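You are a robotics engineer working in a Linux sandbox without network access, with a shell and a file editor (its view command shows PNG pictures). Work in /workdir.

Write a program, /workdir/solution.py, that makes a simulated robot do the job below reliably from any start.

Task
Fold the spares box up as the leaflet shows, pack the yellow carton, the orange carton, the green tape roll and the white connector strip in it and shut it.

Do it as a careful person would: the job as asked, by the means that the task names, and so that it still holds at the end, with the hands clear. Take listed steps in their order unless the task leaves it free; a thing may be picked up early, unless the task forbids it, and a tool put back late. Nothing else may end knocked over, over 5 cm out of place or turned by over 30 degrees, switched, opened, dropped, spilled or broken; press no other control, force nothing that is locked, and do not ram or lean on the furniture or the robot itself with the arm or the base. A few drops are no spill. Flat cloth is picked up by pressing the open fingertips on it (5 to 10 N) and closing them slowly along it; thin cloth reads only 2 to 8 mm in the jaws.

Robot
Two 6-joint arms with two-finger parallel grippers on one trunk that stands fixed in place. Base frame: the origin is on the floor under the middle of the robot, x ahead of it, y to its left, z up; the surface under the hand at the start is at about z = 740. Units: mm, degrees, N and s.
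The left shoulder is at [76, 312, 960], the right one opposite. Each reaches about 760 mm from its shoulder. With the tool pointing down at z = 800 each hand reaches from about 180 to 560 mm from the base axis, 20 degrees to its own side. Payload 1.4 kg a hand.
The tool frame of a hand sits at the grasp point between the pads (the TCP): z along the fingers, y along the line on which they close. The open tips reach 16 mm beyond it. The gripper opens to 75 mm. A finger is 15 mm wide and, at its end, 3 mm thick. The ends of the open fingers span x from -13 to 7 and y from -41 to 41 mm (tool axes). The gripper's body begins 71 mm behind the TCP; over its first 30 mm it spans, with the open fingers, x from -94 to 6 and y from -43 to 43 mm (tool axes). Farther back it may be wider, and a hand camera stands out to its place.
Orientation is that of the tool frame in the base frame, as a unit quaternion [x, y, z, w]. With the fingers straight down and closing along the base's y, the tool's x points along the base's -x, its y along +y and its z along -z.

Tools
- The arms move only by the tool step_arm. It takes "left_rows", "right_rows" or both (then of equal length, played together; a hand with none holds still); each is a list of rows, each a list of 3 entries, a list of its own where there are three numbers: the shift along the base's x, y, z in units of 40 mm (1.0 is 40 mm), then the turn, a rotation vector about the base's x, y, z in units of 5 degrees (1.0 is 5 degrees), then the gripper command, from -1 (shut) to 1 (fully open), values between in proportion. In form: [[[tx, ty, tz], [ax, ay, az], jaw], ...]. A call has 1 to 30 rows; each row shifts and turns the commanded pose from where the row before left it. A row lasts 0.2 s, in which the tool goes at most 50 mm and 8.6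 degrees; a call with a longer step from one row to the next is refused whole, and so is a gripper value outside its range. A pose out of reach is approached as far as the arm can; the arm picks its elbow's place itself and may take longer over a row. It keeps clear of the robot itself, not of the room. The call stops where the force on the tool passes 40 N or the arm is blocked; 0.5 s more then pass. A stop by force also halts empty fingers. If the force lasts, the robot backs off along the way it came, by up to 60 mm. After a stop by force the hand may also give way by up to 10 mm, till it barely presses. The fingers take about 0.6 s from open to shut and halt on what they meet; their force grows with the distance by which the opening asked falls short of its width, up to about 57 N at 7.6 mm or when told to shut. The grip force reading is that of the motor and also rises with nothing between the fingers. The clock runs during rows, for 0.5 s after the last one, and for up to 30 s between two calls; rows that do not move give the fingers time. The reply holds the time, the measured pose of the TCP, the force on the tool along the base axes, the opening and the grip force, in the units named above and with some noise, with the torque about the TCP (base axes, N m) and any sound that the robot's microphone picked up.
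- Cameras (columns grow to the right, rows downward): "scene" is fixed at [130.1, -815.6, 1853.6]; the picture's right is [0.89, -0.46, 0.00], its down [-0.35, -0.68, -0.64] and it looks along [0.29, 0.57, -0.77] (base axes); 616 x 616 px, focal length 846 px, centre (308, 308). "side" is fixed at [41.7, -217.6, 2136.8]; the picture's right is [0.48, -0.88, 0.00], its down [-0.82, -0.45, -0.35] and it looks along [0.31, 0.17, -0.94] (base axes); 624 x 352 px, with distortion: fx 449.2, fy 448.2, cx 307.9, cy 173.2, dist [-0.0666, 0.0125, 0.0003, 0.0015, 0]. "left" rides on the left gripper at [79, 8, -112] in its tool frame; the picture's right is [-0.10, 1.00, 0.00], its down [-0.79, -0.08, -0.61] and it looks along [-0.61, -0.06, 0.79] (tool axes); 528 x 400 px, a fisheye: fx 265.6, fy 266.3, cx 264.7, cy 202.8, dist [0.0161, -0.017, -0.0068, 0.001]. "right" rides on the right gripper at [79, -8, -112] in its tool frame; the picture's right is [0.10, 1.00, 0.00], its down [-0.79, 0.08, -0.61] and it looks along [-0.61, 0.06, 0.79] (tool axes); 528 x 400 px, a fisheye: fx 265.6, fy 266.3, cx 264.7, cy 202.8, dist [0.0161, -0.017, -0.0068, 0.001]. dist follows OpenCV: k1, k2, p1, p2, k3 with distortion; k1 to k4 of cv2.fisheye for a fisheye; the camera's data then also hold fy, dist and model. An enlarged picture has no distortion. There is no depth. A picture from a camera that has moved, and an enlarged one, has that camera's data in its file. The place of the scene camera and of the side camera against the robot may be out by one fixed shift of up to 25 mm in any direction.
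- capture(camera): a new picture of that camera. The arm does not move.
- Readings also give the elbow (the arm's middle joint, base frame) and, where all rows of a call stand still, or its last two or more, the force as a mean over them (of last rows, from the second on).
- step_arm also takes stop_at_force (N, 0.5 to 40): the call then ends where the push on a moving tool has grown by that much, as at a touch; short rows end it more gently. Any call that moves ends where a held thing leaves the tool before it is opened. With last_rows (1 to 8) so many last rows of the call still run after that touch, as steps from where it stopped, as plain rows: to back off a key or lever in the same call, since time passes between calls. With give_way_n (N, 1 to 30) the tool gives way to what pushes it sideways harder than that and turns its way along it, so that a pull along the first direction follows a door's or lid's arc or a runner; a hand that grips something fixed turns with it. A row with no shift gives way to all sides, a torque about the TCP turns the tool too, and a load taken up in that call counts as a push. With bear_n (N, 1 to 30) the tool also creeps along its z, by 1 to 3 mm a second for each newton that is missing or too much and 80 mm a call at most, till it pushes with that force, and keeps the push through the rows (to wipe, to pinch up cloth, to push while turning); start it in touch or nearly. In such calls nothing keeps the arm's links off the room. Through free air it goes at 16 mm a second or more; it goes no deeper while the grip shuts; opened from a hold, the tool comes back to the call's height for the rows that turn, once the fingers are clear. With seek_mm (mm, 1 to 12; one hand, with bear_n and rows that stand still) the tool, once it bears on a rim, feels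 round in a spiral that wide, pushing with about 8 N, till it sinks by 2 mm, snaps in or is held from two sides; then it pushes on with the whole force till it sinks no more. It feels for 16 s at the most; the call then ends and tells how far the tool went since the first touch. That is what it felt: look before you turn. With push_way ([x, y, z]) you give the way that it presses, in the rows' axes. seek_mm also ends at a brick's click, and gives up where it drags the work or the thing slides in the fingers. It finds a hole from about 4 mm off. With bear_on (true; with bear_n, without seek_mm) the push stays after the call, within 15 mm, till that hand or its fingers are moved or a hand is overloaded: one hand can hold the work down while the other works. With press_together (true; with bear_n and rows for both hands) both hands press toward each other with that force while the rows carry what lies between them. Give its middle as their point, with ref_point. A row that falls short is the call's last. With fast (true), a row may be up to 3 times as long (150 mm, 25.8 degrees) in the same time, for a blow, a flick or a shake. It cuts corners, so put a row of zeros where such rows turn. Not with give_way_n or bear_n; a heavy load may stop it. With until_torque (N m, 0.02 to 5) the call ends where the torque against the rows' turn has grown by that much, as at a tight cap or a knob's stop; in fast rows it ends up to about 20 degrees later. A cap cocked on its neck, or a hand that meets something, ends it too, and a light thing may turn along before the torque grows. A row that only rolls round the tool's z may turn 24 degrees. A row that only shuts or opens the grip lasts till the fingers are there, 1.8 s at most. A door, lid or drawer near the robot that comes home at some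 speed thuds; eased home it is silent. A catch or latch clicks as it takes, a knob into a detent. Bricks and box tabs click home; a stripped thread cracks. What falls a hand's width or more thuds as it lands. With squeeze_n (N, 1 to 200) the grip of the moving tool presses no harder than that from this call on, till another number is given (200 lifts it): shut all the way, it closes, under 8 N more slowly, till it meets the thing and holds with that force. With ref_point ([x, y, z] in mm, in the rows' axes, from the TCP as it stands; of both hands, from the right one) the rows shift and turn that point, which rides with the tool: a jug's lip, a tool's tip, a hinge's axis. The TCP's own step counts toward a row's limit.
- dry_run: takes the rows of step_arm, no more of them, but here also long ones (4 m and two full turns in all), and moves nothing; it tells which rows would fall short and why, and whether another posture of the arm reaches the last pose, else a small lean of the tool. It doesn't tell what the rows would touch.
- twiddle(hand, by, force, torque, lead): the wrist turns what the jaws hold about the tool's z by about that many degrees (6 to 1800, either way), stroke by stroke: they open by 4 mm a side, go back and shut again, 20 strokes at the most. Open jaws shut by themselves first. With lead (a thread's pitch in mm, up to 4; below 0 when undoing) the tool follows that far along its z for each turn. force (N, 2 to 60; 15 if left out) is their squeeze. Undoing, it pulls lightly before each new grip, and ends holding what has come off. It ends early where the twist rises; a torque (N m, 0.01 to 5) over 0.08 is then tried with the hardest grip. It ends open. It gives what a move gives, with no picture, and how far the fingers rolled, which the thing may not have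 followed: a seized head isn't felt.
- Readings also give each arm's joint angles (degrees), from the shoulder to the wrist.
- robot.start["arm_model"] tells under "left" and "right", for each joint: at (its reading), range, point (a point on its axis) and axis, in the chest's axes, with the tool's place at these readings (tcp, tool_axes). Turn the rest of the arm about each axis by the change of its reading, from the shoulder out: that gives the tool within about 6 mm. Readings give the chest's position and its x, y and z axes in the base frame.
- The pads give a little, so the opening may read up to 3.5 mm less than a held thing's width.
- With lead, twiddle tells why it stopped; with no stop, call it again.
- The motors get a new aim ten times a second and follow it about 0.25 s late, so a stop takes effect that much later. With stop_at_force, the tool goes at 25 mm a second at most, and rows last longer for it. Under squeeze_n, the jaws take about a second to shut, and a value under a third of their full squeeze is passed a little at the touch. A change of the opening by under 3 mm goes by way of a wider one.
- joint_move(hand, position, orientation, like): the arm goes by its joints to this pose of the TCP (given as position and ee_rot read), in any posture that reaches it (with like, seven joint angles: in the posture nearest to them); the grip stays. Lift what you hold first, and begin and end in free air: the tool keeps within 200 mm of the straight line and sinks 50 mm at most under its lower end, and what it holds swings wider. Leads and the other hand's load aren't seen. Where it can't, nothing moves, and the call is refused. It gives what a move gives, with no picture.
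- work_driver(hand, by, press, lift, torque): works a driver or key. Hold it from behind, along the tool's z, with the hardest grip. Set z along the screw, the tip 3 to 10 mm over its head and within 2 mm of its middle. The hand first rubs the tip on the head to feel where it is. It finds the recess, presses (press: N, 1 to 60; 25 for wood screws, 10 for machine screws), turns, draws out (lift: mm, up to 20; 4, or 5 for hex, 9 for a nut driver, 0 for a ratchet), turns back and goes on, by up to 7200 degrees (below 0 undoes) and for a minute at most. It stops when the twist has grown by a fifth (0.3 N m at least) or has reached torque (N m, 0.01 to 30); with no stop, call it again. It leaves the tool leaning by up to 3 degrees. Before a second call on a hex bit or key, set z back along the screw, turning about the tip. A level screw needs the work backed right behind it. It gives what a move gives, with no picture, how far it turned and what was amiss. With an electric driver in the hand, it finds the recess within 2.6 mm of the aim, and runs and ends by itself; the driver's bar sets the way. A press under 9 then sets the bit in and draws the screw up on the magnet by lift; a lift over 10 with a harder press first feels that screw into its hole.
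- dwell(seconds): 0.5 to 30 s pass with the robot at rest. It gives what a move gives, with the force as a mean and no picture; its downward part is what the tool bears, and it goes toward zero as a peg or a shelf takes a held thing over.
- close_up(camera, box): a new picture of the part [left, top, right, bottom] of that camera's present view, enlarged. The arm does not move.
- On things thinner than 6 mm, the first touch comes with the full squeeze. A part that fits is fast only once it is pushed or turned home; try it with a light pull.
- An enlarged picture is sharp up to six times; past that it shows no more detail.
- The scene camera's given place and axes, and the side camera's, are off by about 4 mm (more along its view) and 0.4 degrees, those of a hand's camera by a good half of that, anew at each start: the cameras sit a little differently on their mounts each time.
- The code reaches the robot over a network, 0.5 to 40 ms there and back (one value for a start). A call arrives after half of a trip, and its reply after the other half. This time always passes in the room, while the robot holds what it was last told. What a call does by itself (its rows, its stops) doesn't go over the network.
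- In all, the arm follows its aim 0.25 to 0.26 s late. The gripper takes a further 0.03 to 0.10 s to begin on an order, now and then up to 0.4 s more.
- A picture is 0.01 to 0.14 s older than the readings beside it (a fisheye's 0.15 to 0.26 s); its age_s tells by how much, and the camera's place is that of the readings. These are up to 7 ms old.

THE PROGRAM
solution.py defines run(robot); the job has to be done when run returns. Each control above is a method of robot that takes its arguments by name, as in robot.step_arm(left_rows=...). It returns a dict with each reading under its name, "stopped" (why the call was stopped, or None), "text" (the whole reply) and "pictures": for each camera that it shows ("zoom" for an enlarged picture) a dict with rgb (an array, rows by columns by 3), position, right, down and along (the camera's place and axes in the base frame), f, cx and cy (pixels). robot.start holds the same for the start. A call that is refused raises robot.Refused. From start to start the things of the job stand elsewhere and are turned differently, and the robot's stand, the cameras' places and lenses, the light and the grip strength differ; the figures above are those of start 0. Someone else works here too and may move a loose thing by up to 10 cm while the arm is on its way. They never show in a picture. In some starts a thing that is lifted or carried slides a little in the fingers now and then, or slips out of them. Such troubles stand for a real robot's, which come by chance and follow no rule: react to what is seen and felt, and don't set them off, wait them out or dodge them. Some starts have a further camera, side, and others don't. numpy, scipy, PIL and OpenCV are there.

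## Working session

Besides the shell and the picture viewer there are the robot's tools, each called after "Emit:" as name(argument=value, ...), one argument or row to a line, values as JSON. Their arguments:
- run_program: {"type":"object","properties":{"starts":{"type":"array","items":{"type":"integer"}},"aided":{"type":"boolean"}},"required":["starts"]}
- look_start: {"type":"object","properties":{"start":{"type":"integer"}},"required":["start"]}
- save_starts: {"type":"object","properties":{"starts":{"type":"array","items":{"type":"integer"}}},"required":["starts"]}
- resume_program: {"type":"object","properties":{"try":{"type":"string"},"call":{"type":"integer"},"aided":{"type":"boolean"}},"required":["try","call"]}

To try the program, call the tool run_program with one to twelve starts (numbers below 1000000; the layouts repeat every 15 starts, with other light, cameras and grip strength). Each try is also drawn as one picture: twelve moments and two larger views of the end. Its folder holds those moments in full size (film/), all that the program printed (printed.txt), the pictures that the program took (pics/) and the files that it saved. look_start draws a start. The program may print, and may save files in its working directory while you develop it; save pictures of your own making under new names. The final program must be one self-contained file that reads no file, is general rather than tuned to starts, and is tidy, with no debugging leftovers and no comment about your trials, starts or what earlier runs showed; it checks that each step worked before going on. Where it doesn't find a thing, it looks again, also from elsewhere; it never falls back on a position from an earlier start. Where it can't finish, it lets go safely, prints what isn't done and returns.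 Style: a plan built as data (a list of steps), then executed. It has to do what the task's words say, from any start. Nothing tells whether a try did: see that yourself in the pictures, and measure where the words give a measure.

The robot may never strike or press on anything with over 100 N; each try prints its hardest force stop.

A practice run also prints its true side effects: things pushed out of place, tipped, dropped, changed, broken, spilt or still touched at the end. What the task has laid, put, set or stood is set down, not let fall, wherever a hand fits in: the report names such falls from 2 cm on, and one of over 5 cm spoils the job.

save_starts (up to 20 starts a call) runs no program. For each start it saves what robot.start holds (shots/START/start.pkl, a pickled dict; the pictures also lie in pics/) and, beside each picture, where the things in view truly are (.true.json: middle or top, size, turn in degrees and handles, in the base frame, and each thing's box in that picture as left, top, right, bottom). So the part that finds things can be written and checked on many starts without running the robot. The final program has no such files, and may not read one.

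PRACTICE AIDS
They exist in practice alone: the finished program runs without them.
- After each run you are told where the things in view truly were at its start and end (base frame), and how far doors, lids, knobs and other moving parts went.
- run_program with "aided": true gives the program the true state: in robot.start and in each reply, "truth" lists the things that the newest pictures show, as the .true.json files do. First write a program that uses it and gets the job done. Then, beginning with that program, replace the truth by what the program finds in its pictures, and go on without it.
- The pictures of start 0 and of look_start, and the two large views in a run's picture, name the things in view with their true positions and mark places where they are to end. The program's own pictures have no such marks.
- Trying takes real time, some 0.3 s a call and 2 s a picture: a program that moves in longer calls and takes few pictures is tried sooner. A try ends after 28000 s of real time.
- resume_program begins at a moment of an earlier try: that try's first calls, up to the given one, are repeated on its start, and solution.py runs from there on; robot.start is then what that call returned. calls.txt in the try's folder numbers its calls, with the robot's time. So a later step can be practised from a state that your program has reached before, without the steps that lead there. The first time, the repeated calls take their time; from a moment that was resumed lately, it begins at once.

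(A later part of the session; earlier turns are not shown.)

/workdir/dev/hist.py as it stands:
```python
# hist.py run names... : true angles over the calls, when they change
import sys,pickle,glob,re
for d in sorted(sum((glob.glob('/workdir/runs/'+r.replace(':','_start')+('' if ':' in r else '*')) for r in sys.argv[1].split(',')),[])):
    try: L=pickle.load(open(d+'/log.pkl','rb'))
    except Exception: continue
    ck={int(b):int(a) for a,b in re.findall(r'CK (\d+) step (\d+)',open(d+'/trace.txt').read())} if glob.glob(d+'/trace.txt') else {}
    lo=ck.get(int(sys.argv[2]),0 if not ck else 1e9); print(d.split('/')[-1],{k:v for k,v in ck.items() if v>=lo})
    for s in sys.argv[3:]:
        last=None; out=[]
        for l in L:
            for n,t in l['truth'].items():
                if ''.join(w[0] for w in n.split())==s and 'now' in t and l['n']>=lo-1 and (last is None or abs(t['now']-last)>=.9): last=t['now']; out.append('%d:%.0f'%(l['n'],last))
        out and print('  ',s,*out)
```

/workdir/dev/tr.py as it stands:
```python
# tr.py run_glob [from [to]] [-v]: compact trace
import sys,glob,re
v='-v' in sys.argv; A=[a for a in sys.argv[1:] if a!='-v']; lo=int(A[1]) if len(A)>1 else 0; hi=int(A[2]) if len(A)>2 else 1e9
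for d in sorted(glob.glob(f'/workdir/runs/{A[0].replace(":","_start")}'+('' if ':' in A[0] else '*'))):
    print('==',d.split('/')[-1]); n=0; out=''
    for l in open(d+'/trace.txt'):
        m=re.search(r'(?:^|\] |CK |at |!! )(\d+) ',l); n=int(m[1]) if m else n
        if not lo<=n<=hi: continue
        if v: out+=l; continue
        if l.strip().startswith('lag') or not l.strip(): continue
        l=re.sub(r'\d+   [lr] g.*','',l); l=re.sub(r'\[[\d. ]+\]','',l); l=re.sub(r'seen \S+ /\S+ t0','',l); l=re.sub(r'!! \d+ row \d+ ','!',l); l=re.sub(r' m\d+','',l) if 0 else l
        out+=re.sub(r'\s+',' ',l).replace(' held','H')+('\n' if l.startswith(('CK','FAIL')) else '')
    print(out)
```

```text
truly, at the start (base frame, mm): spares box middle [473.0, -160.0, 741.0], turned -16.0 degrees; yellow carton middle [353.0, 252.0, 749.0], turned 57.0 degrees; spares box inside top [474.0, -159.0, 743.0], turned -16.0 degrees; orange carton middle [607.0, 205.0, 749.0], turned -28.0 degrees; green tape roll middle [516.0, 237.0, 749.0], turned 76.0 degrees; white connector strip middle [432.0, 270.0, 748.0], turned 94.0 degrees; spares box left side middle [367.0, -129.0, 741.0], turned to 0.0 degrees (shut 90.0, open 0.0); spares box left back ear middle [397.0, -28.0, 741.0], turned to 0.0 degrees (shut 90.0, open 0.0); new burr middle [400.0, 405.0, 755.0], turned -90.0 degrees; spares box left front ear middle [337.0, -232.0, 741.0], turned to -0.0 degrees (shut 90.0, open 0.0); rusty burr middle [355.0, 475.0, 755.0], turned -90.0 degrees; spares box back wall middle [503.0, -59.0, 741.0], turned to -0.0 degrees (shut 90.0, open 0.0); spares box left lid wing middle [436.0, 69.0, 741.0], turned to 0.0 degrees (shut 90.0, open 0.0); scrap tray middle [540.0, 400.0, 751.0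], turned -90.0 degrees; spares box front wall middle [443.0, -262.0, 741.0], turned to -0.0 degrees (shut 90.0, open 0.0); spares box lid middle [532.0, 37.0, 741.0], turned to 0.0 degrees (shut 90.0, open 0.0)
truly, at the end (base frame, mm): spares box middle [391.0, -140.0, 741.0], turned -11.0 degrees; yellow carton middle [431.0, -93.0, 752.0], turned -9.0 degrees; spares box inside top [391.0, -138.0, 743.0], turned -11.0 degrees; orange carton middle [355.0, -153.0, 752.0], turned -11.0 degrees; green tape roll middle [423.0, -178.0, 752.0], turned -54.0 degrees; white connector strip middle [357.0, -88.0, 751.0], turned -102.0 degrees; spares box wall top middle [376.0, -217.0, 789.0], turned to 93.9 degrees (shut 90.0, open 0.0); new burr middle [400.0, 405.0, 755.0], turned -90.0 degrees; spares box left front ear middle [320.0, -206.0, 766.0], turned to 89.6 degrees (shut 90.0, open 0.0); spares box front wall middle [376.0, -220.0, 766.0], turned to 89.4 degrees (shut 90.0, open 0.0); spares box inner wall middle [377.0, -213.0, 765.0], turned to 85.2 degrees (shut 90.0, open 0.0); rusty burr middle [355.0, 475.0, 755.0], turned -90.0 degrees; spares box lid flap middle [378.0, -209.0, 763.0], turned to 84.7 degrees (shut 90.0, open 0.0); spares box lid middle [392.0, -133.0, 786.0], turned to 94.9 degrees (shut 90.0, open 0.0); spares box left side middle [306.0, -124.0, 766.0], turned to 89.7 degrees (shut 90.0, open 0.0); spares box left lid wing middle [312.0, -120.0, 768.0], turned to 94.6 degrees (shut 90.0, open 0.0)
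truly, parts that move: spares box left side turns from 90 (shut) to 0 (open) degrees: 0 at the start, 0 to 141.2 on the way, 89.7 at the end; spares box left back ear turns from 90 (shut) to 0 (open) degrees: 0 at the start, -10.7 to 153.3 on the way, 89.4 at the end; spares box left front ear turns from 90 (shut) to 0 (open) degrees: -0 at the start, -10.4 to 139.9 on the way, 89.6 at the end; spares box back wall turns from 90 (shut) to 0 (open) degrees: -0 at the start, -4.6 to 90.6 on the way, 87.5 at the end; spares box left lid wing turns from 90 (shut) to 0 (open) degrees: 0 at the start, -0.2 to 165.5 on the way, 94.6 at the end; spares box front wall turns from 90 (shut) to 0 (open) degrees: -0 at the start, -0.2 to 90.5 on the way, 89.4 at the end; spares box lid turns from 90 (shut) to 0 (open) degrees: 0 at the start, -0.5 to 94.9 on the way, 94.9 at the end; spares box wall top turns from 90 (shut) to 0 (open) degrees: -0 at the start, -1.9 to 96.9 on the way, 93.9 at the end
['CK 759 step 12']
FAILED at 495 the right lid wing does not stay folded

start 223: the program ran to its end; ended at 1565 s after 681 calls; force stops 3, the hardest at 40 N; side effects: none; picture: runs/125_start223/film.png
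truly, at the start (base frame, mm): spares box middle [417.0, -60.0, 741.0], turned -160.0 degrees; yellow carton middle [424.0, 275.0, 749.0], turned 62.0 degrees; spares box inside top [417.0, -62.0, 743.0], turned -160.0 degrees; orange carton middle [338.0, 176.0, 749.0], turned 48.0 degrees; green tape roll middle [539.0, 280.0, 749.0], turned -80.0 degrees; white connector strip middle [645.0, 115.0, 748.0], turned 134.0 degrees; spares box right front ear middle [276.0, 3.0, 741.0], turned to -0.0 degrees (shut 90.0, open 0.0); spares box right side middle [313.0, -98.0, 741.0], turned to 0.0 degrees (shut 90.0, open 0.0); spares box front wall middle [380.0, 39.0, 741.0], turned to -0.0 degrees (shut 90.0, open 0.0); spares box wall top middle [371.0, 65.0, 741.0], turned to -0.0 degrees (shut 90.0, open 0.0); spares box inner wall middle [361.0, 90.0, 741.0], turned to 0.0 degrees (shut 90.0, open 0.0); spares box right back ear middle [349.0, -197.0, 741.0], turned to 0.0 degrees (shut 90.0, open 0.0); spares box back wall middle [453.0, -160.0, 741.0], turned to -0.0 degrees (shut 90.0, open 0.0); spares box left front ear middle [483.0, 79.0, 741.0], turned to -0.0 degrees (shut 90.0, open 0.0); spares box left side middle [520.0, -22.0, 741.0], turned to 0.0 degrees (shut 90.0, open 0.0); new burr middle [400.0, 455.0, 755.0], turned -90.0 degrees
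truly, at the end (base frame, mm): spares box middle [430.0, -12.0, 741.0], turned -178.0 degrees; yellow carton middle [477.0, -48.0, 752.0], turned -88.0 degrees; spares box inside top [430.0, -14.0, 743.0], turned -178.0 degrees; orange carton middle [459.0, 27.0, 752.0], turned 3.0 degrees; green tape roll middle [415.0, -57.0, 752.0], turned -146.0 degrees; white connector strip middle [395.0, 5.0, 751.0], turned 93.0 degrees; new burr middle [400.0, 455.0, 755.0], turned -90.0 degrees; rusty burr middle [355.0, 525.0, 755.0], turned -90.0 degrees; spares box right back ear middle [374.0, -93.0, 765.0], turned to 89.5 degrees (shut 90.0, open 0.0); scrap tray middle [540.0, 450.0, 751.0], turned -90.0 degrees; spares box back wall middle [433.0, -95.0, 766.0], turned to 87.5 degrees (shut 90.0, open 0.0); spares box wall top middle [427.0, 66.0, 790.0], turned to 89.1 degrees (shut 90.0, open 0.0); spares box front wall middle [427.0, 70.0, 766.0], turned to 89.4 degrees (shut 90.0, open 0.0); brass thumb nut middle [355.0, 615.0, 747.0], turned -90.0 degrees; spares box inner wall middle [427.0, 62.0, 766.0], turned to 90.1 degrees (shut 90.0, open 0.0); spares box lid flap middle [427.0, 58.0, 764.0], turned to 85.0 degrees (shut 90.0, open 0.0)
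truly, parts that move: spares box right front ear turns from 90 (shut) to 0 (open) degrees: -0 at the start, -14.4 to 139.7 on the way, 89.6 at the end; spares box right side turns from 90 (shut) to 0 (open) degrees: 0 at the start, 0 to 143 on the way, 91.1 at the end; spares box front wall turns from 90 (shut) to 0 (open) degrees: -0 at the start, -3 to 90.5 on the way, 89.4 at the end; spares box wall top turns from 90 (shut) to 0 (open) degrees: -0 at the start, -1.5 to 89.7 on the way, 89.1 at the end; spares box inner wall turns from 90 (shut) to 0 (open) degrees: 0 at the start, 0 to 111.9 on the way, 90.1 at the end; spares box right back ear turns from 90 (shut) to 0 (open) degrees: 0 at the start, -14.6 to 152.4 on the way, 89.5 at the end; spares box back wall turns from 90 (shut) to 0 (open) degrees: -0 at the start, -2.2 to 91.1 on the way, 87.5 at the end; spares box left front ear turns from 90 (shut) to 0 (open) degrees: -0 at the start, -9.9 to 140.4 on the way, 89.6 at the end
['CK 681 step 12']

start 224: the program ran to its end; ended at 1941 s after 758 calls; force stops 1, the hardest at 40 N; side effects: none; picture: runs/125_start224/film.png
truly, at the start (base frame, mm): spares box middle [443.0, -263.0, 741.0], turned -14.0 degrees; yellow carton middle [357.0, 113.0, 749.0], turned 131.0 degrees; spares box inside top [443.0, -261.0, 743.0], turned -14.0 degrees; orange carton middle [723.0, 91.0, 749.0], turned -16.0 degrees; green tape roll middle [465.0, 114.0, 749.0], turned 155.0 degrees; white connector strip middle [542.0, 188.0, 748.0], turned -163.0 degrees; brass thumb nut middle [355.0, 515.0, 747.0], turned -90.0 degrees; spares box left side middle [335.0, -236.0, 741.0], turned to 0.0 degrees (shut 90.0, open 0.0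); ring burr middle [355.0, 590.0, 752.0], turned -90.0 degrees; rusty burr middle [355.0, 425.0, 755.0], turned -90.0 degrees; coffee grinder middle [495.0, 515.0, 808.0], turned -90.0 degrees; spares box left back ear middle [361.0, -134.0, 741.0], turned to 0.0 degrees (shut 90.0, open 0.0); spares box back wall middle [468.0, -160.0, 741.0], turned to -0.0 degrees (shut 90.0, open 0.0); spares box left front ear middle [309.0, -341.0, 741.0], turned to -0.0 degrees (shut 90.0, open 0.0); spares box front wall middle [417.0, -366.0, 741.0], turned to -0.0 degrees (shut 90.0, open 0.0); new burr middle [400.0, 355.0, 755.0], turned -90.0 degrees
truly, at the end (base frame, mm): spares box middle [442.0, -252.0, 741.0], turned 11.0 degrees; yellow carton middle [404.0, -298.0, 752.0], turned -169.0 degrees; spares box inside top [442.0, -250.0, 743.0], turned 11.0 degrees; orange carton middle [816.0, 95.0, 749.0], turned -17.0 degrees; green tape roll middle [395.0, -214.0, 752.0], turned 32.0 degrees; white connector strip middle [496.0, -265.0, 751.0], turned -78.0 degrees; spares box left side middle [357.0, -268.0, 766.0], turned to 89.8 degrees (shut 90.0, open 0.0); spares box left front ear middle [401.0, -340.0, 766.0], turned to 89.6 degrees (shut 90.0, open 0.0); rusty burr middle [355.0, 425.0, 755.0], turned -90.0 degrees; spares box wall top middle [457.0, -329.0, 790.0], turned to 90.1 degrees (shut 90.0, open 0.0); new burr middle [400.0, 355.0, 755.0], turned -90.0 degrees; spares box inner wall middle [457.0, -325.0, 766.0], turned to 89.1 degrees (shut 90.0, open 0.0); spares box front wall middle [458.0, -332.0, 766.0], turned to 89.4 degrees (shut 90.0, open 0.0); spares box left back ear middle [369.0, -187.0, 766.0], turned to 90.3 degrees (shut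 90.0, open 0.0); brass thumb nut middle [355.0, 515.0, 747.0], turned -90.0 degrees; spares box back wall middle [422.0, -148.0, 742.0], turned to 0.1 degrees (shut 90.0, open 0.0)
truly, parts that move: spares box left side turns from 90 (shut) to 0 (open) degrees: 0 at the start, 0 to 140 on the way, 89.8 at the end; spares box left back ear turns from 90 (shut) to 0 (open) degrees: 0 at the start, -8.3 to 153.6 on the way, 90.3 at the end; spares box back wall turns from 90 (shut) to 0 (open) degrees: -0 at the start, -3.8 to 6.2 on the way, 0.1 at the end; spares box left front ear turns from 90 (shut) to 0 (open) degrees: -0 at the start, -8 to 139.8 on the way, 89.6 at the end; spares box front wall turns from 90 (shut) to 0 (open) degrees: -0 at the start, -0.2 to 90.6 on the way, 89.4 at the end; spares box wall top turns from 90 (shut) to 0 (open) degrees: -0 at the start, -1.5 to 92.5 on the way, 90.1 at the end; spares box right side turns from 90 (shut) to 0 (open) degrees: 0 at the start, 0 to 140.7 on the way, 89.2 at the end; spares box inner wall turns from 90 (shut) to 0 (open) degrees: 0 at the start, -0.1 to 111.1 on the way, 89.1 at the end
['CK 601 step 8']
FAILED at 473 the left lid wing does not stay folded
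FAILED at 726 no hand can take the orange carton
FAILED at 733 no hand can take the orange carton
FAILED at 740 no hand can take the orange carton
FAILED at 747 no hand can take the orange carton
FAILED at 754 no hand can take the orange carton
UNDONE 9 no hand can take the orange carton
```

```bash
cd /workdir/dev; python3 tr.py 125:224 601 735 | cut -c1-1500; python3 tr.py 125:212 535 660 | cut -c1-1500; python3 tr.py 125:213 518 590 | cut -c1-1500;  python3 tr.py 125:214 200 790 | cut -c1-900; python3 hist.py 125:214 3 fw wt iw | cut -c1-400
```

```text
== 125_start224
601 lf=60/61 CK 601 step 8 
[r pick yello t0 l0 s0] 611 True gap 33.5 0,0,0 / 372,100,131 z803 t1 -> box -32,-31,0 619 411,-293,10 / 406,-292,-169 z752 t0 [r pick green t0 l34 s0] !(right): theH thing left the tool 634 True gap 20.6 0,0,0 / 456,97,158 z749 t0 -> box 35,-25,300 642 474,-273,310 / 456,97,158 z749 t0 LOST [r pick green t300 l24 s0] 662 True gap 48.0 0,0,0 / 450,97,157 z814 t1 -> box -35,45,330 669 400,-216,340 / 395,-214,32 z752 t0 [l pick white t0 l24 s0] 685 True gap 18.7 0,0,0 / 546,189,-162 z814 t0 -> table 350,105,60 691 350,105,60 / 346,114,-118 z748 t0 [r pick white t0 l24 s0] 703 True gap 19.4 0,0,0 / 344,98,-118 z808 t1 -> box 48,-18,90 711 494,-263,100 / 496,-265,-78 z751 t0 [l pick orang t180 l46 s16] !(left): force 40 N 723 False gap 49.7 0,0,0 / 816,95,-17 z749 t0 NOFIT 726 FAILED at 726 no hand can take the orange carton 
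732 lf=60/? FAILED at 733 no hand can take the orange carton 

== 125_start212
535 lf=61/? CK 535 step 8 
[r pick green t210 l24 s0] 548 True gap 47.0 0,0,0 / 412,130,124 z812 t0 -> box 35,-25,60 557 522,-251,91 / 534,-240,31 z752 t0 [l pick orang t0 l34 s0] 570 True gap 28.8 0,0,0 / 552,133,44 z804 t2 -> table 315,70,240 577 315,70,240 / 313,77,-119 z749 t0 [r pick orang t0 l12 s0] 589 True gap 29.2 0,0,0 / 320,83,-121 z810 t2 -> box -29,-33,0 597 475,-287,31 / 479,-282,-148 z752 t0 [l pick yello t90 l0 s0] 613 True gap 51.7 0,0,0 / 519,181,177 z810 t0 -> table 315,70,210 620 315,70,210 / 315,77,-148 z749 t0 [r pick yello t90 l0 s0] 632 True gap 51.6 0,0,0 / 303,95,-147 z804 t0 -> box 32,51,180 641 485,-184,211 / 491,-175,32 z752 t0 [l pick white t180 l46 s16] 646 False gap 74.4 0,0,0 / 742,197,1 z748 t0 NOFIT 651 FAILED at 651 no hand can take the white connector strip 
656 lf=62/? FAILED at 657 no hand can take the white connector strip 

== 125_start213
518 lf=59/61 CK 518 step 8 
[l pick yello t0 l0 s0] 527 True gap 33.4 0,0,0 / 429,260,50 z806 t0 -> box 41,-22,90 537 390,14,272 / 398,17,-88 z752 t0 [l pick orang t0 l12 s0] 552 True gap 29.2 0,0,0 / 533,210,4 z812 t1 -> box -29,-33,180 560 462,31,362 / 460,34,2 z752 t0 [l pick green t240 l0 s0] 570 True gap 48.0 0,0,0 / 430,155,-94 z811 t0 -> box 35,45,330 578 400,-50,512 / 403,-45,-51 z752 t0 FAILED at 580 no hand can take the white connector strip 
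586 lf=59/? FAILED at 587 no hand can take the white connector strip 

== 125_start214
[r slide 453,-195,194 m20] 207 l=0/? [r slide 450,-199,209 m18] 215 l=0/? [r rfe m-41H] 228 rfe=84/83 CK 228 step 2 
[r iw m118] 251 fw=0/0 wt=0/-1 iw=13/13 [r iw m142] 269 fw=0/0 wt=0/1 iw=28/29 CK 269 step 3 
[l pick orang t180 l12 s0] 279 True gap 29.0 0,0,0 / 465,57,-60 z813 t1 -> table 350,350,90 286 350,350,90 / 364,344,-89 z749 t0  NOFIT 288 [r slide 440,-27,218 m20]  NOFIT 296  NOFIT 296 296 l=0/? [l fw m45H] 322 fw=54/? wt=0/1 iw=24/28 CK 322 step 4 
[r slide 419,53,177 m16]  NOFIT 333  NOFIT 333 333 l=0/? [l iw m40H] 356 fw=51/? wt=2/23 iw=46/28 CK 356 step 5 
[l fw m0H] 389 fw=86/52 wt=96/40 iw=137/68 lfe=89/84 rfe=89/83 ls=87/? rs=87/? CK 389 step 6 
[r llw m168] 410 llw=32/33 [r llw m263] !(right): theH thing left the tool  !(right): theH thing left the tool  !(right): theH thing left the tool  437 llw=64/63 [r llw m471H] 457 llw=91/? [r slide 439,54,184 m16] 468 l=0/? [r rlw m96] 487 rlw=16/17 [r rlw m363] 501 rlw=48/49 [r rlw m459H] 520 rlw=81/? [r rlw m469H] 536 rlw=95/? CK 536 step 7 
[r lf m164] 557 lf=32/33 [r lf m329] 569 lf=60/61 CK 569 step 8 
[l pick orang t0 l0 s0] 578 True gap 28.8 0,0,0 / 365,365,-90 z807 t0 -> box -29,-33,180 586 483,90,371 / 498,87,-169 z752 t0 [l pick yello t0 l12 s0] 597 True gap 33.3 0,0,0 / 499,232,39 z812 t0 -> box 41,-22,90 605 413,68,281 / 424,64,-80 z752 t0 [l pick green t270 l24 s0] 618 True gap 46.4 0,0,0 / 603,176,12 z811 t1 -> box -35,45,210 626 499,17,400 / 515,11,9 z752 t0 [r slide 457,24,190 m20] 636 l=0/? [r slide 459,0,190 m20] 643 l=0/? [l pick white t270 l34 s0] 653 True gap 58.9 0,0,0 / 612,53,63 z804 t1 -> box 28,45,180 661 437,-49,372 / 448,-59,12 z751 t0 CK 663 step 9 
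[r bw m56]  NOFIT 692  NOFIT 692 692 bw=17/19 l=4/0 lf=60/61 CK 692 step 10 
[r slide 420,-7,-178 m20] 699 l=3/? [r bw m20] NOFIT 736  FAILED at 736 the box does not stand as it should 
 NOFIT 743  NOFIT 743  NOFIT 743  NOFIT 745  NOFIT 745 745 bw=23/? l=-4/0 lf=59/61 [r bw m27] NOFIT 782  FAILED at 782 the box does not stand as it should 
 NOFIT 788  NOFIT 788  NOFIT 788  NOFIT 791  NOFIT 791 
125_start214 {3: 269, 4: 322, 5: 356, 6: 389, 7: 536, 8: 569, 9: 663, 10: 692}
   fw 269:0 328:51 354:47 387:52 457:51 572:50 588:44 694:12 745:15 793:19 845:23 897:20
   wt 269:1 354:23 387:40 694:31 743:32 845:34 897:37
   iw 269:29 322:28 387:68 694:65 939:67
```

```bash
cd /workdir; wc -l src/*; ls dev | head -100
```

```text
    81 src/10_base.py
   100 src/20_arm.py
   123 src/30_blank.py
   357 src/40_vision.py
   129 src/45_table.py
   253 src/50_motion.py
   411 src/60_cell.py
   406 src/70_folds.py
   246 src/75_pack.py
    77 src/80_steps.py
  2183 total
D.pkl
__pycache__
a.png
all.sh
b.png
build.py
col.py
ed.py
ex.py
exp_fold.py
exp_l.py
exp_p1.py
exp_pinch.py
fm.py
g.py
hist.py
id.py
id2.py
kin.py
kin0.py
lint.py
main.py
maps.py
miss.py
mock.py
mockall.sh
mot.py
ov.png
ov.py
p
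pics.py
pk.py
reachmap.py
rect.py
sheet.py
sol.sh
sp.py
st.py
t.py
t2.py
top.py
tr.py
vis.py
vt.py
wrap.py
```

```bash
cd /workdir; cat src/80_steps.py
```

```text
# ---------------------------------------------------------------- the steps

def fold(cell, names, least, ways_for):
    """Work on the panels until each is seen to stay at its least angle or more."""
    for done in itertools.count():
        due = [name for name, angle in zip(names, np.resize(least, len(names))) if cell.belief.bend(name) < angle]
        if not due:
            return
        if done == 5 * len(names):
            raise Failed(f'the {due[0]} does not stay folded')
        while not cell.perform([way for name in due for way in ways_for(cell.belief, name)]):
            put_aside(cell)


def pack(cell):
    """Set the spares down in the box, first bringing nearer those that no hand can take there."""
    cell.park()
    search_table(cell)
    for _ in range(5 * len(SPARES)):
        if not cell.loose:
            return
        if move := next_carry(cell):
            carry(cell, *move)
        elif not any(cell.slide_box(lambda place: next_carry(cell.with_box_at(place), need), 0) for need in (7, 1)):
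            raise Failed(f'no hand can take the {next(iter(cell.loose))}')
    raise Failed('the spares do not stay in the hand')


def recover(cell):
    """Let go of everything and take both hands away."""
    for hand in sorted(SIDE, key=lambda hand: hand == cell.holder):
        with contextlib.suppress(Failed):
            cell.arms[hand].withdraw()
    cell.holder = None


Step = namedtuple('Step', 'task action arguments', defaults=((),))
PLAN = [
    Step('find the blank and the spares', Cell.survey),
    Step('fold both sides up', fold, (SIDES, 79, functools.partial(raise_ways, fold=150))),
    Step('turn the four ears in', fold, (EARS, (68, 68, 82, 82), ear_ways)),
    Step('lift the edge of the inner wall', fold, (['inner wall'], 17, functools.partial(raise_ways, fold=48))),
    Step('raise the front wall', fold, (['front wall'], 35, front_wall_ways)),
    Step('bend the wall top over', fold, (['inner wall'], 42, wall_top_ways)),
    Step('roll the inner wall in until its tabs hold', fold, (['front wall'], 84, inner_wall_ways)),
    Step('fold the lid wings up', fold, (WINGS, 89, wing_ways)),
    Step('fold the lid flap up', fold, (['lid flap'], 52, functools.partial(raise_ways, fold=105))),
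    Step('pack the four spares', pack),
    Step('raise the back wall and the lid', fold, (['lid'], 18, back_wall_ways)),
    Step('shut the lid with its wings and its flap inside', fold, (['lid'], 177, lid_ways)),
    Step('take the hands away', Cell.park),
]


def attempt(cell, step, tries=5):
    """Do a step, starting anew after a mishap. Gives what went wrong if it stays undone."""
    for again in range(tries):
        try:
            if again and cell.table:
                cell.reassess()
            return step.action(cell, *step.arguments)
        except (Failed, cell.robot.Refused, np.linalg.LinAlgError, cv2.error) as mishap:
            reason = str(mishap)
            recover(cell)
    return reason


def run(robot):
    cell = Cell(robot)
    for number, step in enumerate(PLAN):
        reason = attempt(cell, step)
        if reason:
            print(f'Stopped because {reason}. Not done:', '; '.join(left.task for left in PLAN[number:]))
            return
    print('The box is folded, packed and shut.')
```

```bash
cd /workdir; cat src/75_pack.py
```

```text
# ---------------------------------------------------------------- carrying the spares

# The hand's turn against the spare, its lean about the line of the jaws, and how far short of the
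# spare's middle it grips.
Grip = namedtuple('Grip', 'hand name turn lean short')
SQUEEZE = {'squeeze_n': 25}


def grip_width(grip):
    return SPARES[grip.name].size[grip.turn % 180 != 90]


def grip_pose(grip, place, play, above=0):
    """The hand round a spare at the place, with so much play between them."""
    rot = rz(place[2] + grip.turn)
    tip = np.array([*place[:2], TABLE + 3.5 + 8 * sin(grip.lean) + above]) - grip.short * rot[:, 0]
    return Pose(tip, rot @ ry(-grip.lean) @ DOWN, np.clip(grip_width(grip) + play, 0, JAW_OPEN))


def sighting_pose(grip, place):
    """A pose near the grip from which the camera sees the whole spare."""
    pose = grip_pose(grip, place, JAW_OPEN)
    return pose._replace(tip=pose.tip - pose.rot @ (25, 0, 60))


def grip_margin(cell, grip, poses, frames, need):
    """Least margin of the gripping arm in the poses, or None if it comes too near anything."""
    sweep = cell.sweep(grip.hand, poses, frames, [grip.name], need)
    others = {name: place for name, place in cell.spares().items() if name != grip.name}
    if sweep and cell.room_round(sweep[1], others) > 1 and cell.clear_of_other(grip.hand, sweep[1]):
        return sweep[0]
    return None


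def open_grips(cell, name, need):
    """The grips that a hand can take on a loose spare with that margin, each after its merit."""
    place, frames, round_ = cell.loose[name], cell.belief.frames(), SPARES[name].round
    for hand, angle, lean, short in itertools.product(SIDE, range(0, 360, 30 if round_ else 90),
                                                      (0, 12, 24, 34, 41, 46), (0, 16)):
        grip = Grip(hand, name, angle, lean, short)
        if cell.letdowns[grip] < 3 and (not short or lean > 40 and angle % 180 == 0 and not round_):
            entry = sighting_pose(grip, place)
            margin = grip_margin(cell, grip, [grip_pose(grip, place, 20), entry], frames, need)
            if margin and cell.can_leave(hand, entry):
                hidden, _ = cast_rays(frames, entry.tip + entry.rot @ EYE, spare_rim(name, place) + 5 * UP, -1)
                ease = np.interp(margin, (1, 6, 15), (-20, 6, 15)) - 80 * hidden.mean()
                yield ease - (lean + grip_width(grip) + short) / 4 - 8 * cell.letdowns[grip], grip


def leeway(belief, name, place):
    """How far a spare at that place in the box is from the back wall and from where wings and flap go in."""
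    u, v, _ = spare_rim(name, place).T
    left, right = (75 - SIZE[wing] * sin(max(belief.angle(wing) - 90, 0)) for wing in WINGS)
    return np.min([u + left, right - u, v + 63, 82 - v])


def places_in_box(cell, name):
    """Free places for a spare, each after its merit. The spares have most room if they lie like a pinwheel."""
    others = [spare_balls(other, place) for other, place in cell.packed.items() if other != name]
    edges = (-66, -58, -45, 0, 45, 58, 66)
    for *corner, angle in itertools.product(edges, edges, range(0, 360, 30)):
        u, v = corner - np.sign(corner) * spare_rim(name, (0, 0, angle)).max(0)[:2]
        place = np.array([u, v + 10, angle])
        free = leeway(cell.belief, name, place)
        room = min([14] + [clearance(spare_balls(name, place), balls) for balls in others])
        if min(free, room) > 4:
            lengthwise = SPARES[name].round or abs(cos(angle) if u * v > 0 else sin(angle))
            yield (abs(u) + abs(v)) / 2 + 15 * lengthwise + 2 * room + 3 * min(free, 14), place


def places_on_table(cell, name, worth, gain):
    """Free places on the table that are worth so much more than the spare's, each after its merit."""
    others = {other: place for other, place in cell.loose.items() if other != name}
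    least = worth(*cell.loose[name]) + gain
    for x, y in itertools.product(range(280, 631, 35), range(-210, 421, 35)):
        ball = np.array([[x, y, TABLE + 5, 35]])
        room = min(cell.room_round(ball, others), panel_clearance(cell.belief.frames(), ball).min(),
                   cell.table.margin(ball) - 20, 45)
        for angle in range(0, 360, 30) if room > 15 else ():
            if worth(x, y, angle) > least:
                yield room / 2 + worth(x, y, angle) / 3, np.array([x, y, angle])


def places_between_hands(cell, name):
    """Places nearer to the farther hand, best with the spare pointing at the hand beside the box."""
    def handiness(x, y, angle):
        pointing = SPARES[name].round or abs(cos(angle - bearing(cell.nearer_hand(), (x, y))))
        return 70 * pointing - math.hypot(x - 60, abs(y) + 300)

    return places_on_table(cell, name, handiness, 25)


def remoteness(x, y, _angle):
    """How far a place is from where the two hands work best together."""
    return math.hypot(x - 380, max(y - 50, 0))


def places_aside(cell, name):
    return places_on_table(cell, name, remoteness, 40)


def best_carry(cell, names, places_for, need=1):
    """The best grip and goal for one of these loose spares, or None."""
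    into_box = places_for is places_in_box
    box, frames, options = cell.belief.place * into_box, cell.belief.frames(), []
    for name in names:
        goals = list(places_for(cell, name))
        options += [(merit + worth, grip, goal) for merit, grip in open_grips(cell, name, need)
                    for worth, goal in goals if grip.lean < 40 or places_for is places_between_hands]
    for _, grip, goal in sorted(options, key=lambda option: -option[0]):
        poses = (placed(grip_pose(grip, goal, 14, above - TABLE), box) for above in (CARD, 70))
        if grip_margin(cell, grip, poses, frames, need + 5):
            return grip, goal, into_box
    return None


def next_carry(cell, need=1):
    """A carry into the box, or else one that brings a spare nearer to the other hand."""
    return (best_carry(cell, cell.loose, places_in_box, need)
            or best_carry(cell, cell.loose, places_between_hands, need))


def holds(arm, grip):
    """Whether the jaws are as wide as the spare, which may also lie on its side."""
    return any(abs(arm.gap - width) < 6 for width in SPARES[grip.name].size if width <= grip_width(grip))


def pick_up(cell, grip):
    """Take a spare. False if it lies elsewhere by now or does not come into the grip."""
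    arm, place = cell.arms[grip.hand], cell.loose[grip.name]
    cell.arms[OTHER[grip.hand]].park()
    arm.travel(sighting_pose(grip, place))
    view, entry = cell.picture(grip.hand), arm.goal
    cell.belief.aim(view)
    cell.note_spares([view])
    if not cell.note_spare(grip.name, [view], 1):
        cell.forget_spare(grip.name)
        return False
    shift = cell.loose[grip.name] - place
    shift[2] = 0 if SPARES[grip.name].round else wrap(2 * shift[2]) / 2
    if length(shift) > 20:
        return False
    place = place + shift
    arm.work(drawn_back(grip_pose(grip, place, 20), 26))
    arm.settle()
    arm.work(grip_pose(grip, place, 20), speed=40)
    arm.work(*[grip_pose(grip, place, -JAW_OPEN)] * 5, **SQUEEZE)
    cell.handled.add(grip.name)
    cell.forget_spare(grip.name)
    taken = holds(arm, grip)
    pose = arm.goal if taken else grip_pose(grip, place, 20)
    arm.move(pose, drawn_back(pose, 40), entry._replace(gap=pose.gap), speed=60)
    return taken and holds(arm, grip)


def pose_at(cell, grip, goal, into_box, play, above):
    return placed(grip_pose(grip, goal, play, above + CARD * into_box - TABLE), cell.belief.place * into_box)


def lower_hand(cell, grip, goal, into_box, play):
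    """Bring the hand down to a place in the box or on the table."""
    arm, at = cell.arms[grip.hand], functools.partial(pose_at, cell, grip, goal, into_box, play)
    arm.travel(at(67))
    if into_box:
        cell.belief.expect_place(cell.belief.place, 8)
        if not cell.belief.update(cell.picture(grip.hand)):
            raise Failed('the box is not under the hand')
    arm.work(at(26), speed=60)
    arm.settle()
    arm.work(at(-2), speed=30)


def release(cell, grip, goal, into_box):
    cell.arms[grip.hand].work(*(pose_at(cell, grip, goal, into_box, 14, above) for above in (-1, -1, -1, 67)), speed=60)


def set_down(cell, grip, goal, into_box):
    """Carry the held spare to its goal. False if it is lost on the way."""
    lower_hand(cell, grip, goal, into_box, -JAW_OPEN)
    arrived = holds(cell.arms[grip.hand], grip)
    release(cell, grip, goal, into_box)
    return arrived


def set_right(cell, grip, goal):
    """Grip a packed spare again where it was let go, and move it by as much as it lies off its goal."""
    better = goal + np.clip(goal - cell.packed[grip.name], -20, 20) * (1, 1, 0)
    lower_hand(cell, grip, goal, True, 14)
    cell.forget_spare(grip.name)
    cell.arms[grip.hand].work(*(pose_at(cell, grip, place, True, -JAW_OPEN, above) for place, above in
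                                [(goal, 0)] * 6 + [(goal, 6), (better, 6), (better, -2)]), speed=30, **SQUEEZE)
    release(cell, grip, better, True)
    find_missing(cell, views_round(cell, grip.hand, cell.belief.place))


def views_round(cell, hand, place):
    """Pictures of a place from three sides."""
    point = np.array([*place[:2], TABLE])
    for roll in (0, 80, -80):
        rot = rz(bearing(hand, point) + roll) @ DOWN
        if cell.arms[hand].visit(Pose(point - 45 * rot[:, 0], rot, JAW_OPEN), cell.safe_height()):
            yield cell.picture(hand)


def find_missing(cell, views):
    """Take pictures for as long as a spare is not accounted for."""
    while cell.missing() and (view := next(views, None)):
        cell.belief.update(view)
        cell.note_spares([view])


def search_table(cell):
    find_missing(cell, (view for hand in SIDE for view in cell.overview(hand)))
    cell.account_for_spares()


def carry(cell, grip, goal, into_box):
    """Try to take a spare to its goal, and see where it lies after that."""
    place, arrived = cell.loose[grip.name], False
    cell.letdowns[grip] += 1
    if pick_up(cell, grip):
        try:
            arrived = set_down(cell, grip, goal, into_box)
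        except Failed:
            if holds(cell.arms[grip.hand], grip):
                set_down(cell, grip, place, False)
                raise
        cell.letdowns[grip] -= arrived
        place = cell.belief.place if into_box else goal
    find_missing(cell, views_round(cell, grip.hand, place))
    if arrived and grip.name in cell.packed and leeway(cell.belief, grip.name, cell.packed[grip.name]) < 0:
        set_right(cell, grip, goal)
    if arrived and grip.name in cell.missing():
        (cell.packed if into_box else cell.loose)[grip.name] = goal
    search_table(cell)


def put_aside(cell):
    """Make room for the box by moving the spare that is most in the way."""
    cell.park()
    for name in sorted(cell.loose, key=lambda name: remoteness(*cell.loose[name])):
        if move := best_carry(cell, [name], places_aside):
            return carry(cell, *move)
    raise Failed('there is no place for the box from which the step can be done')
```

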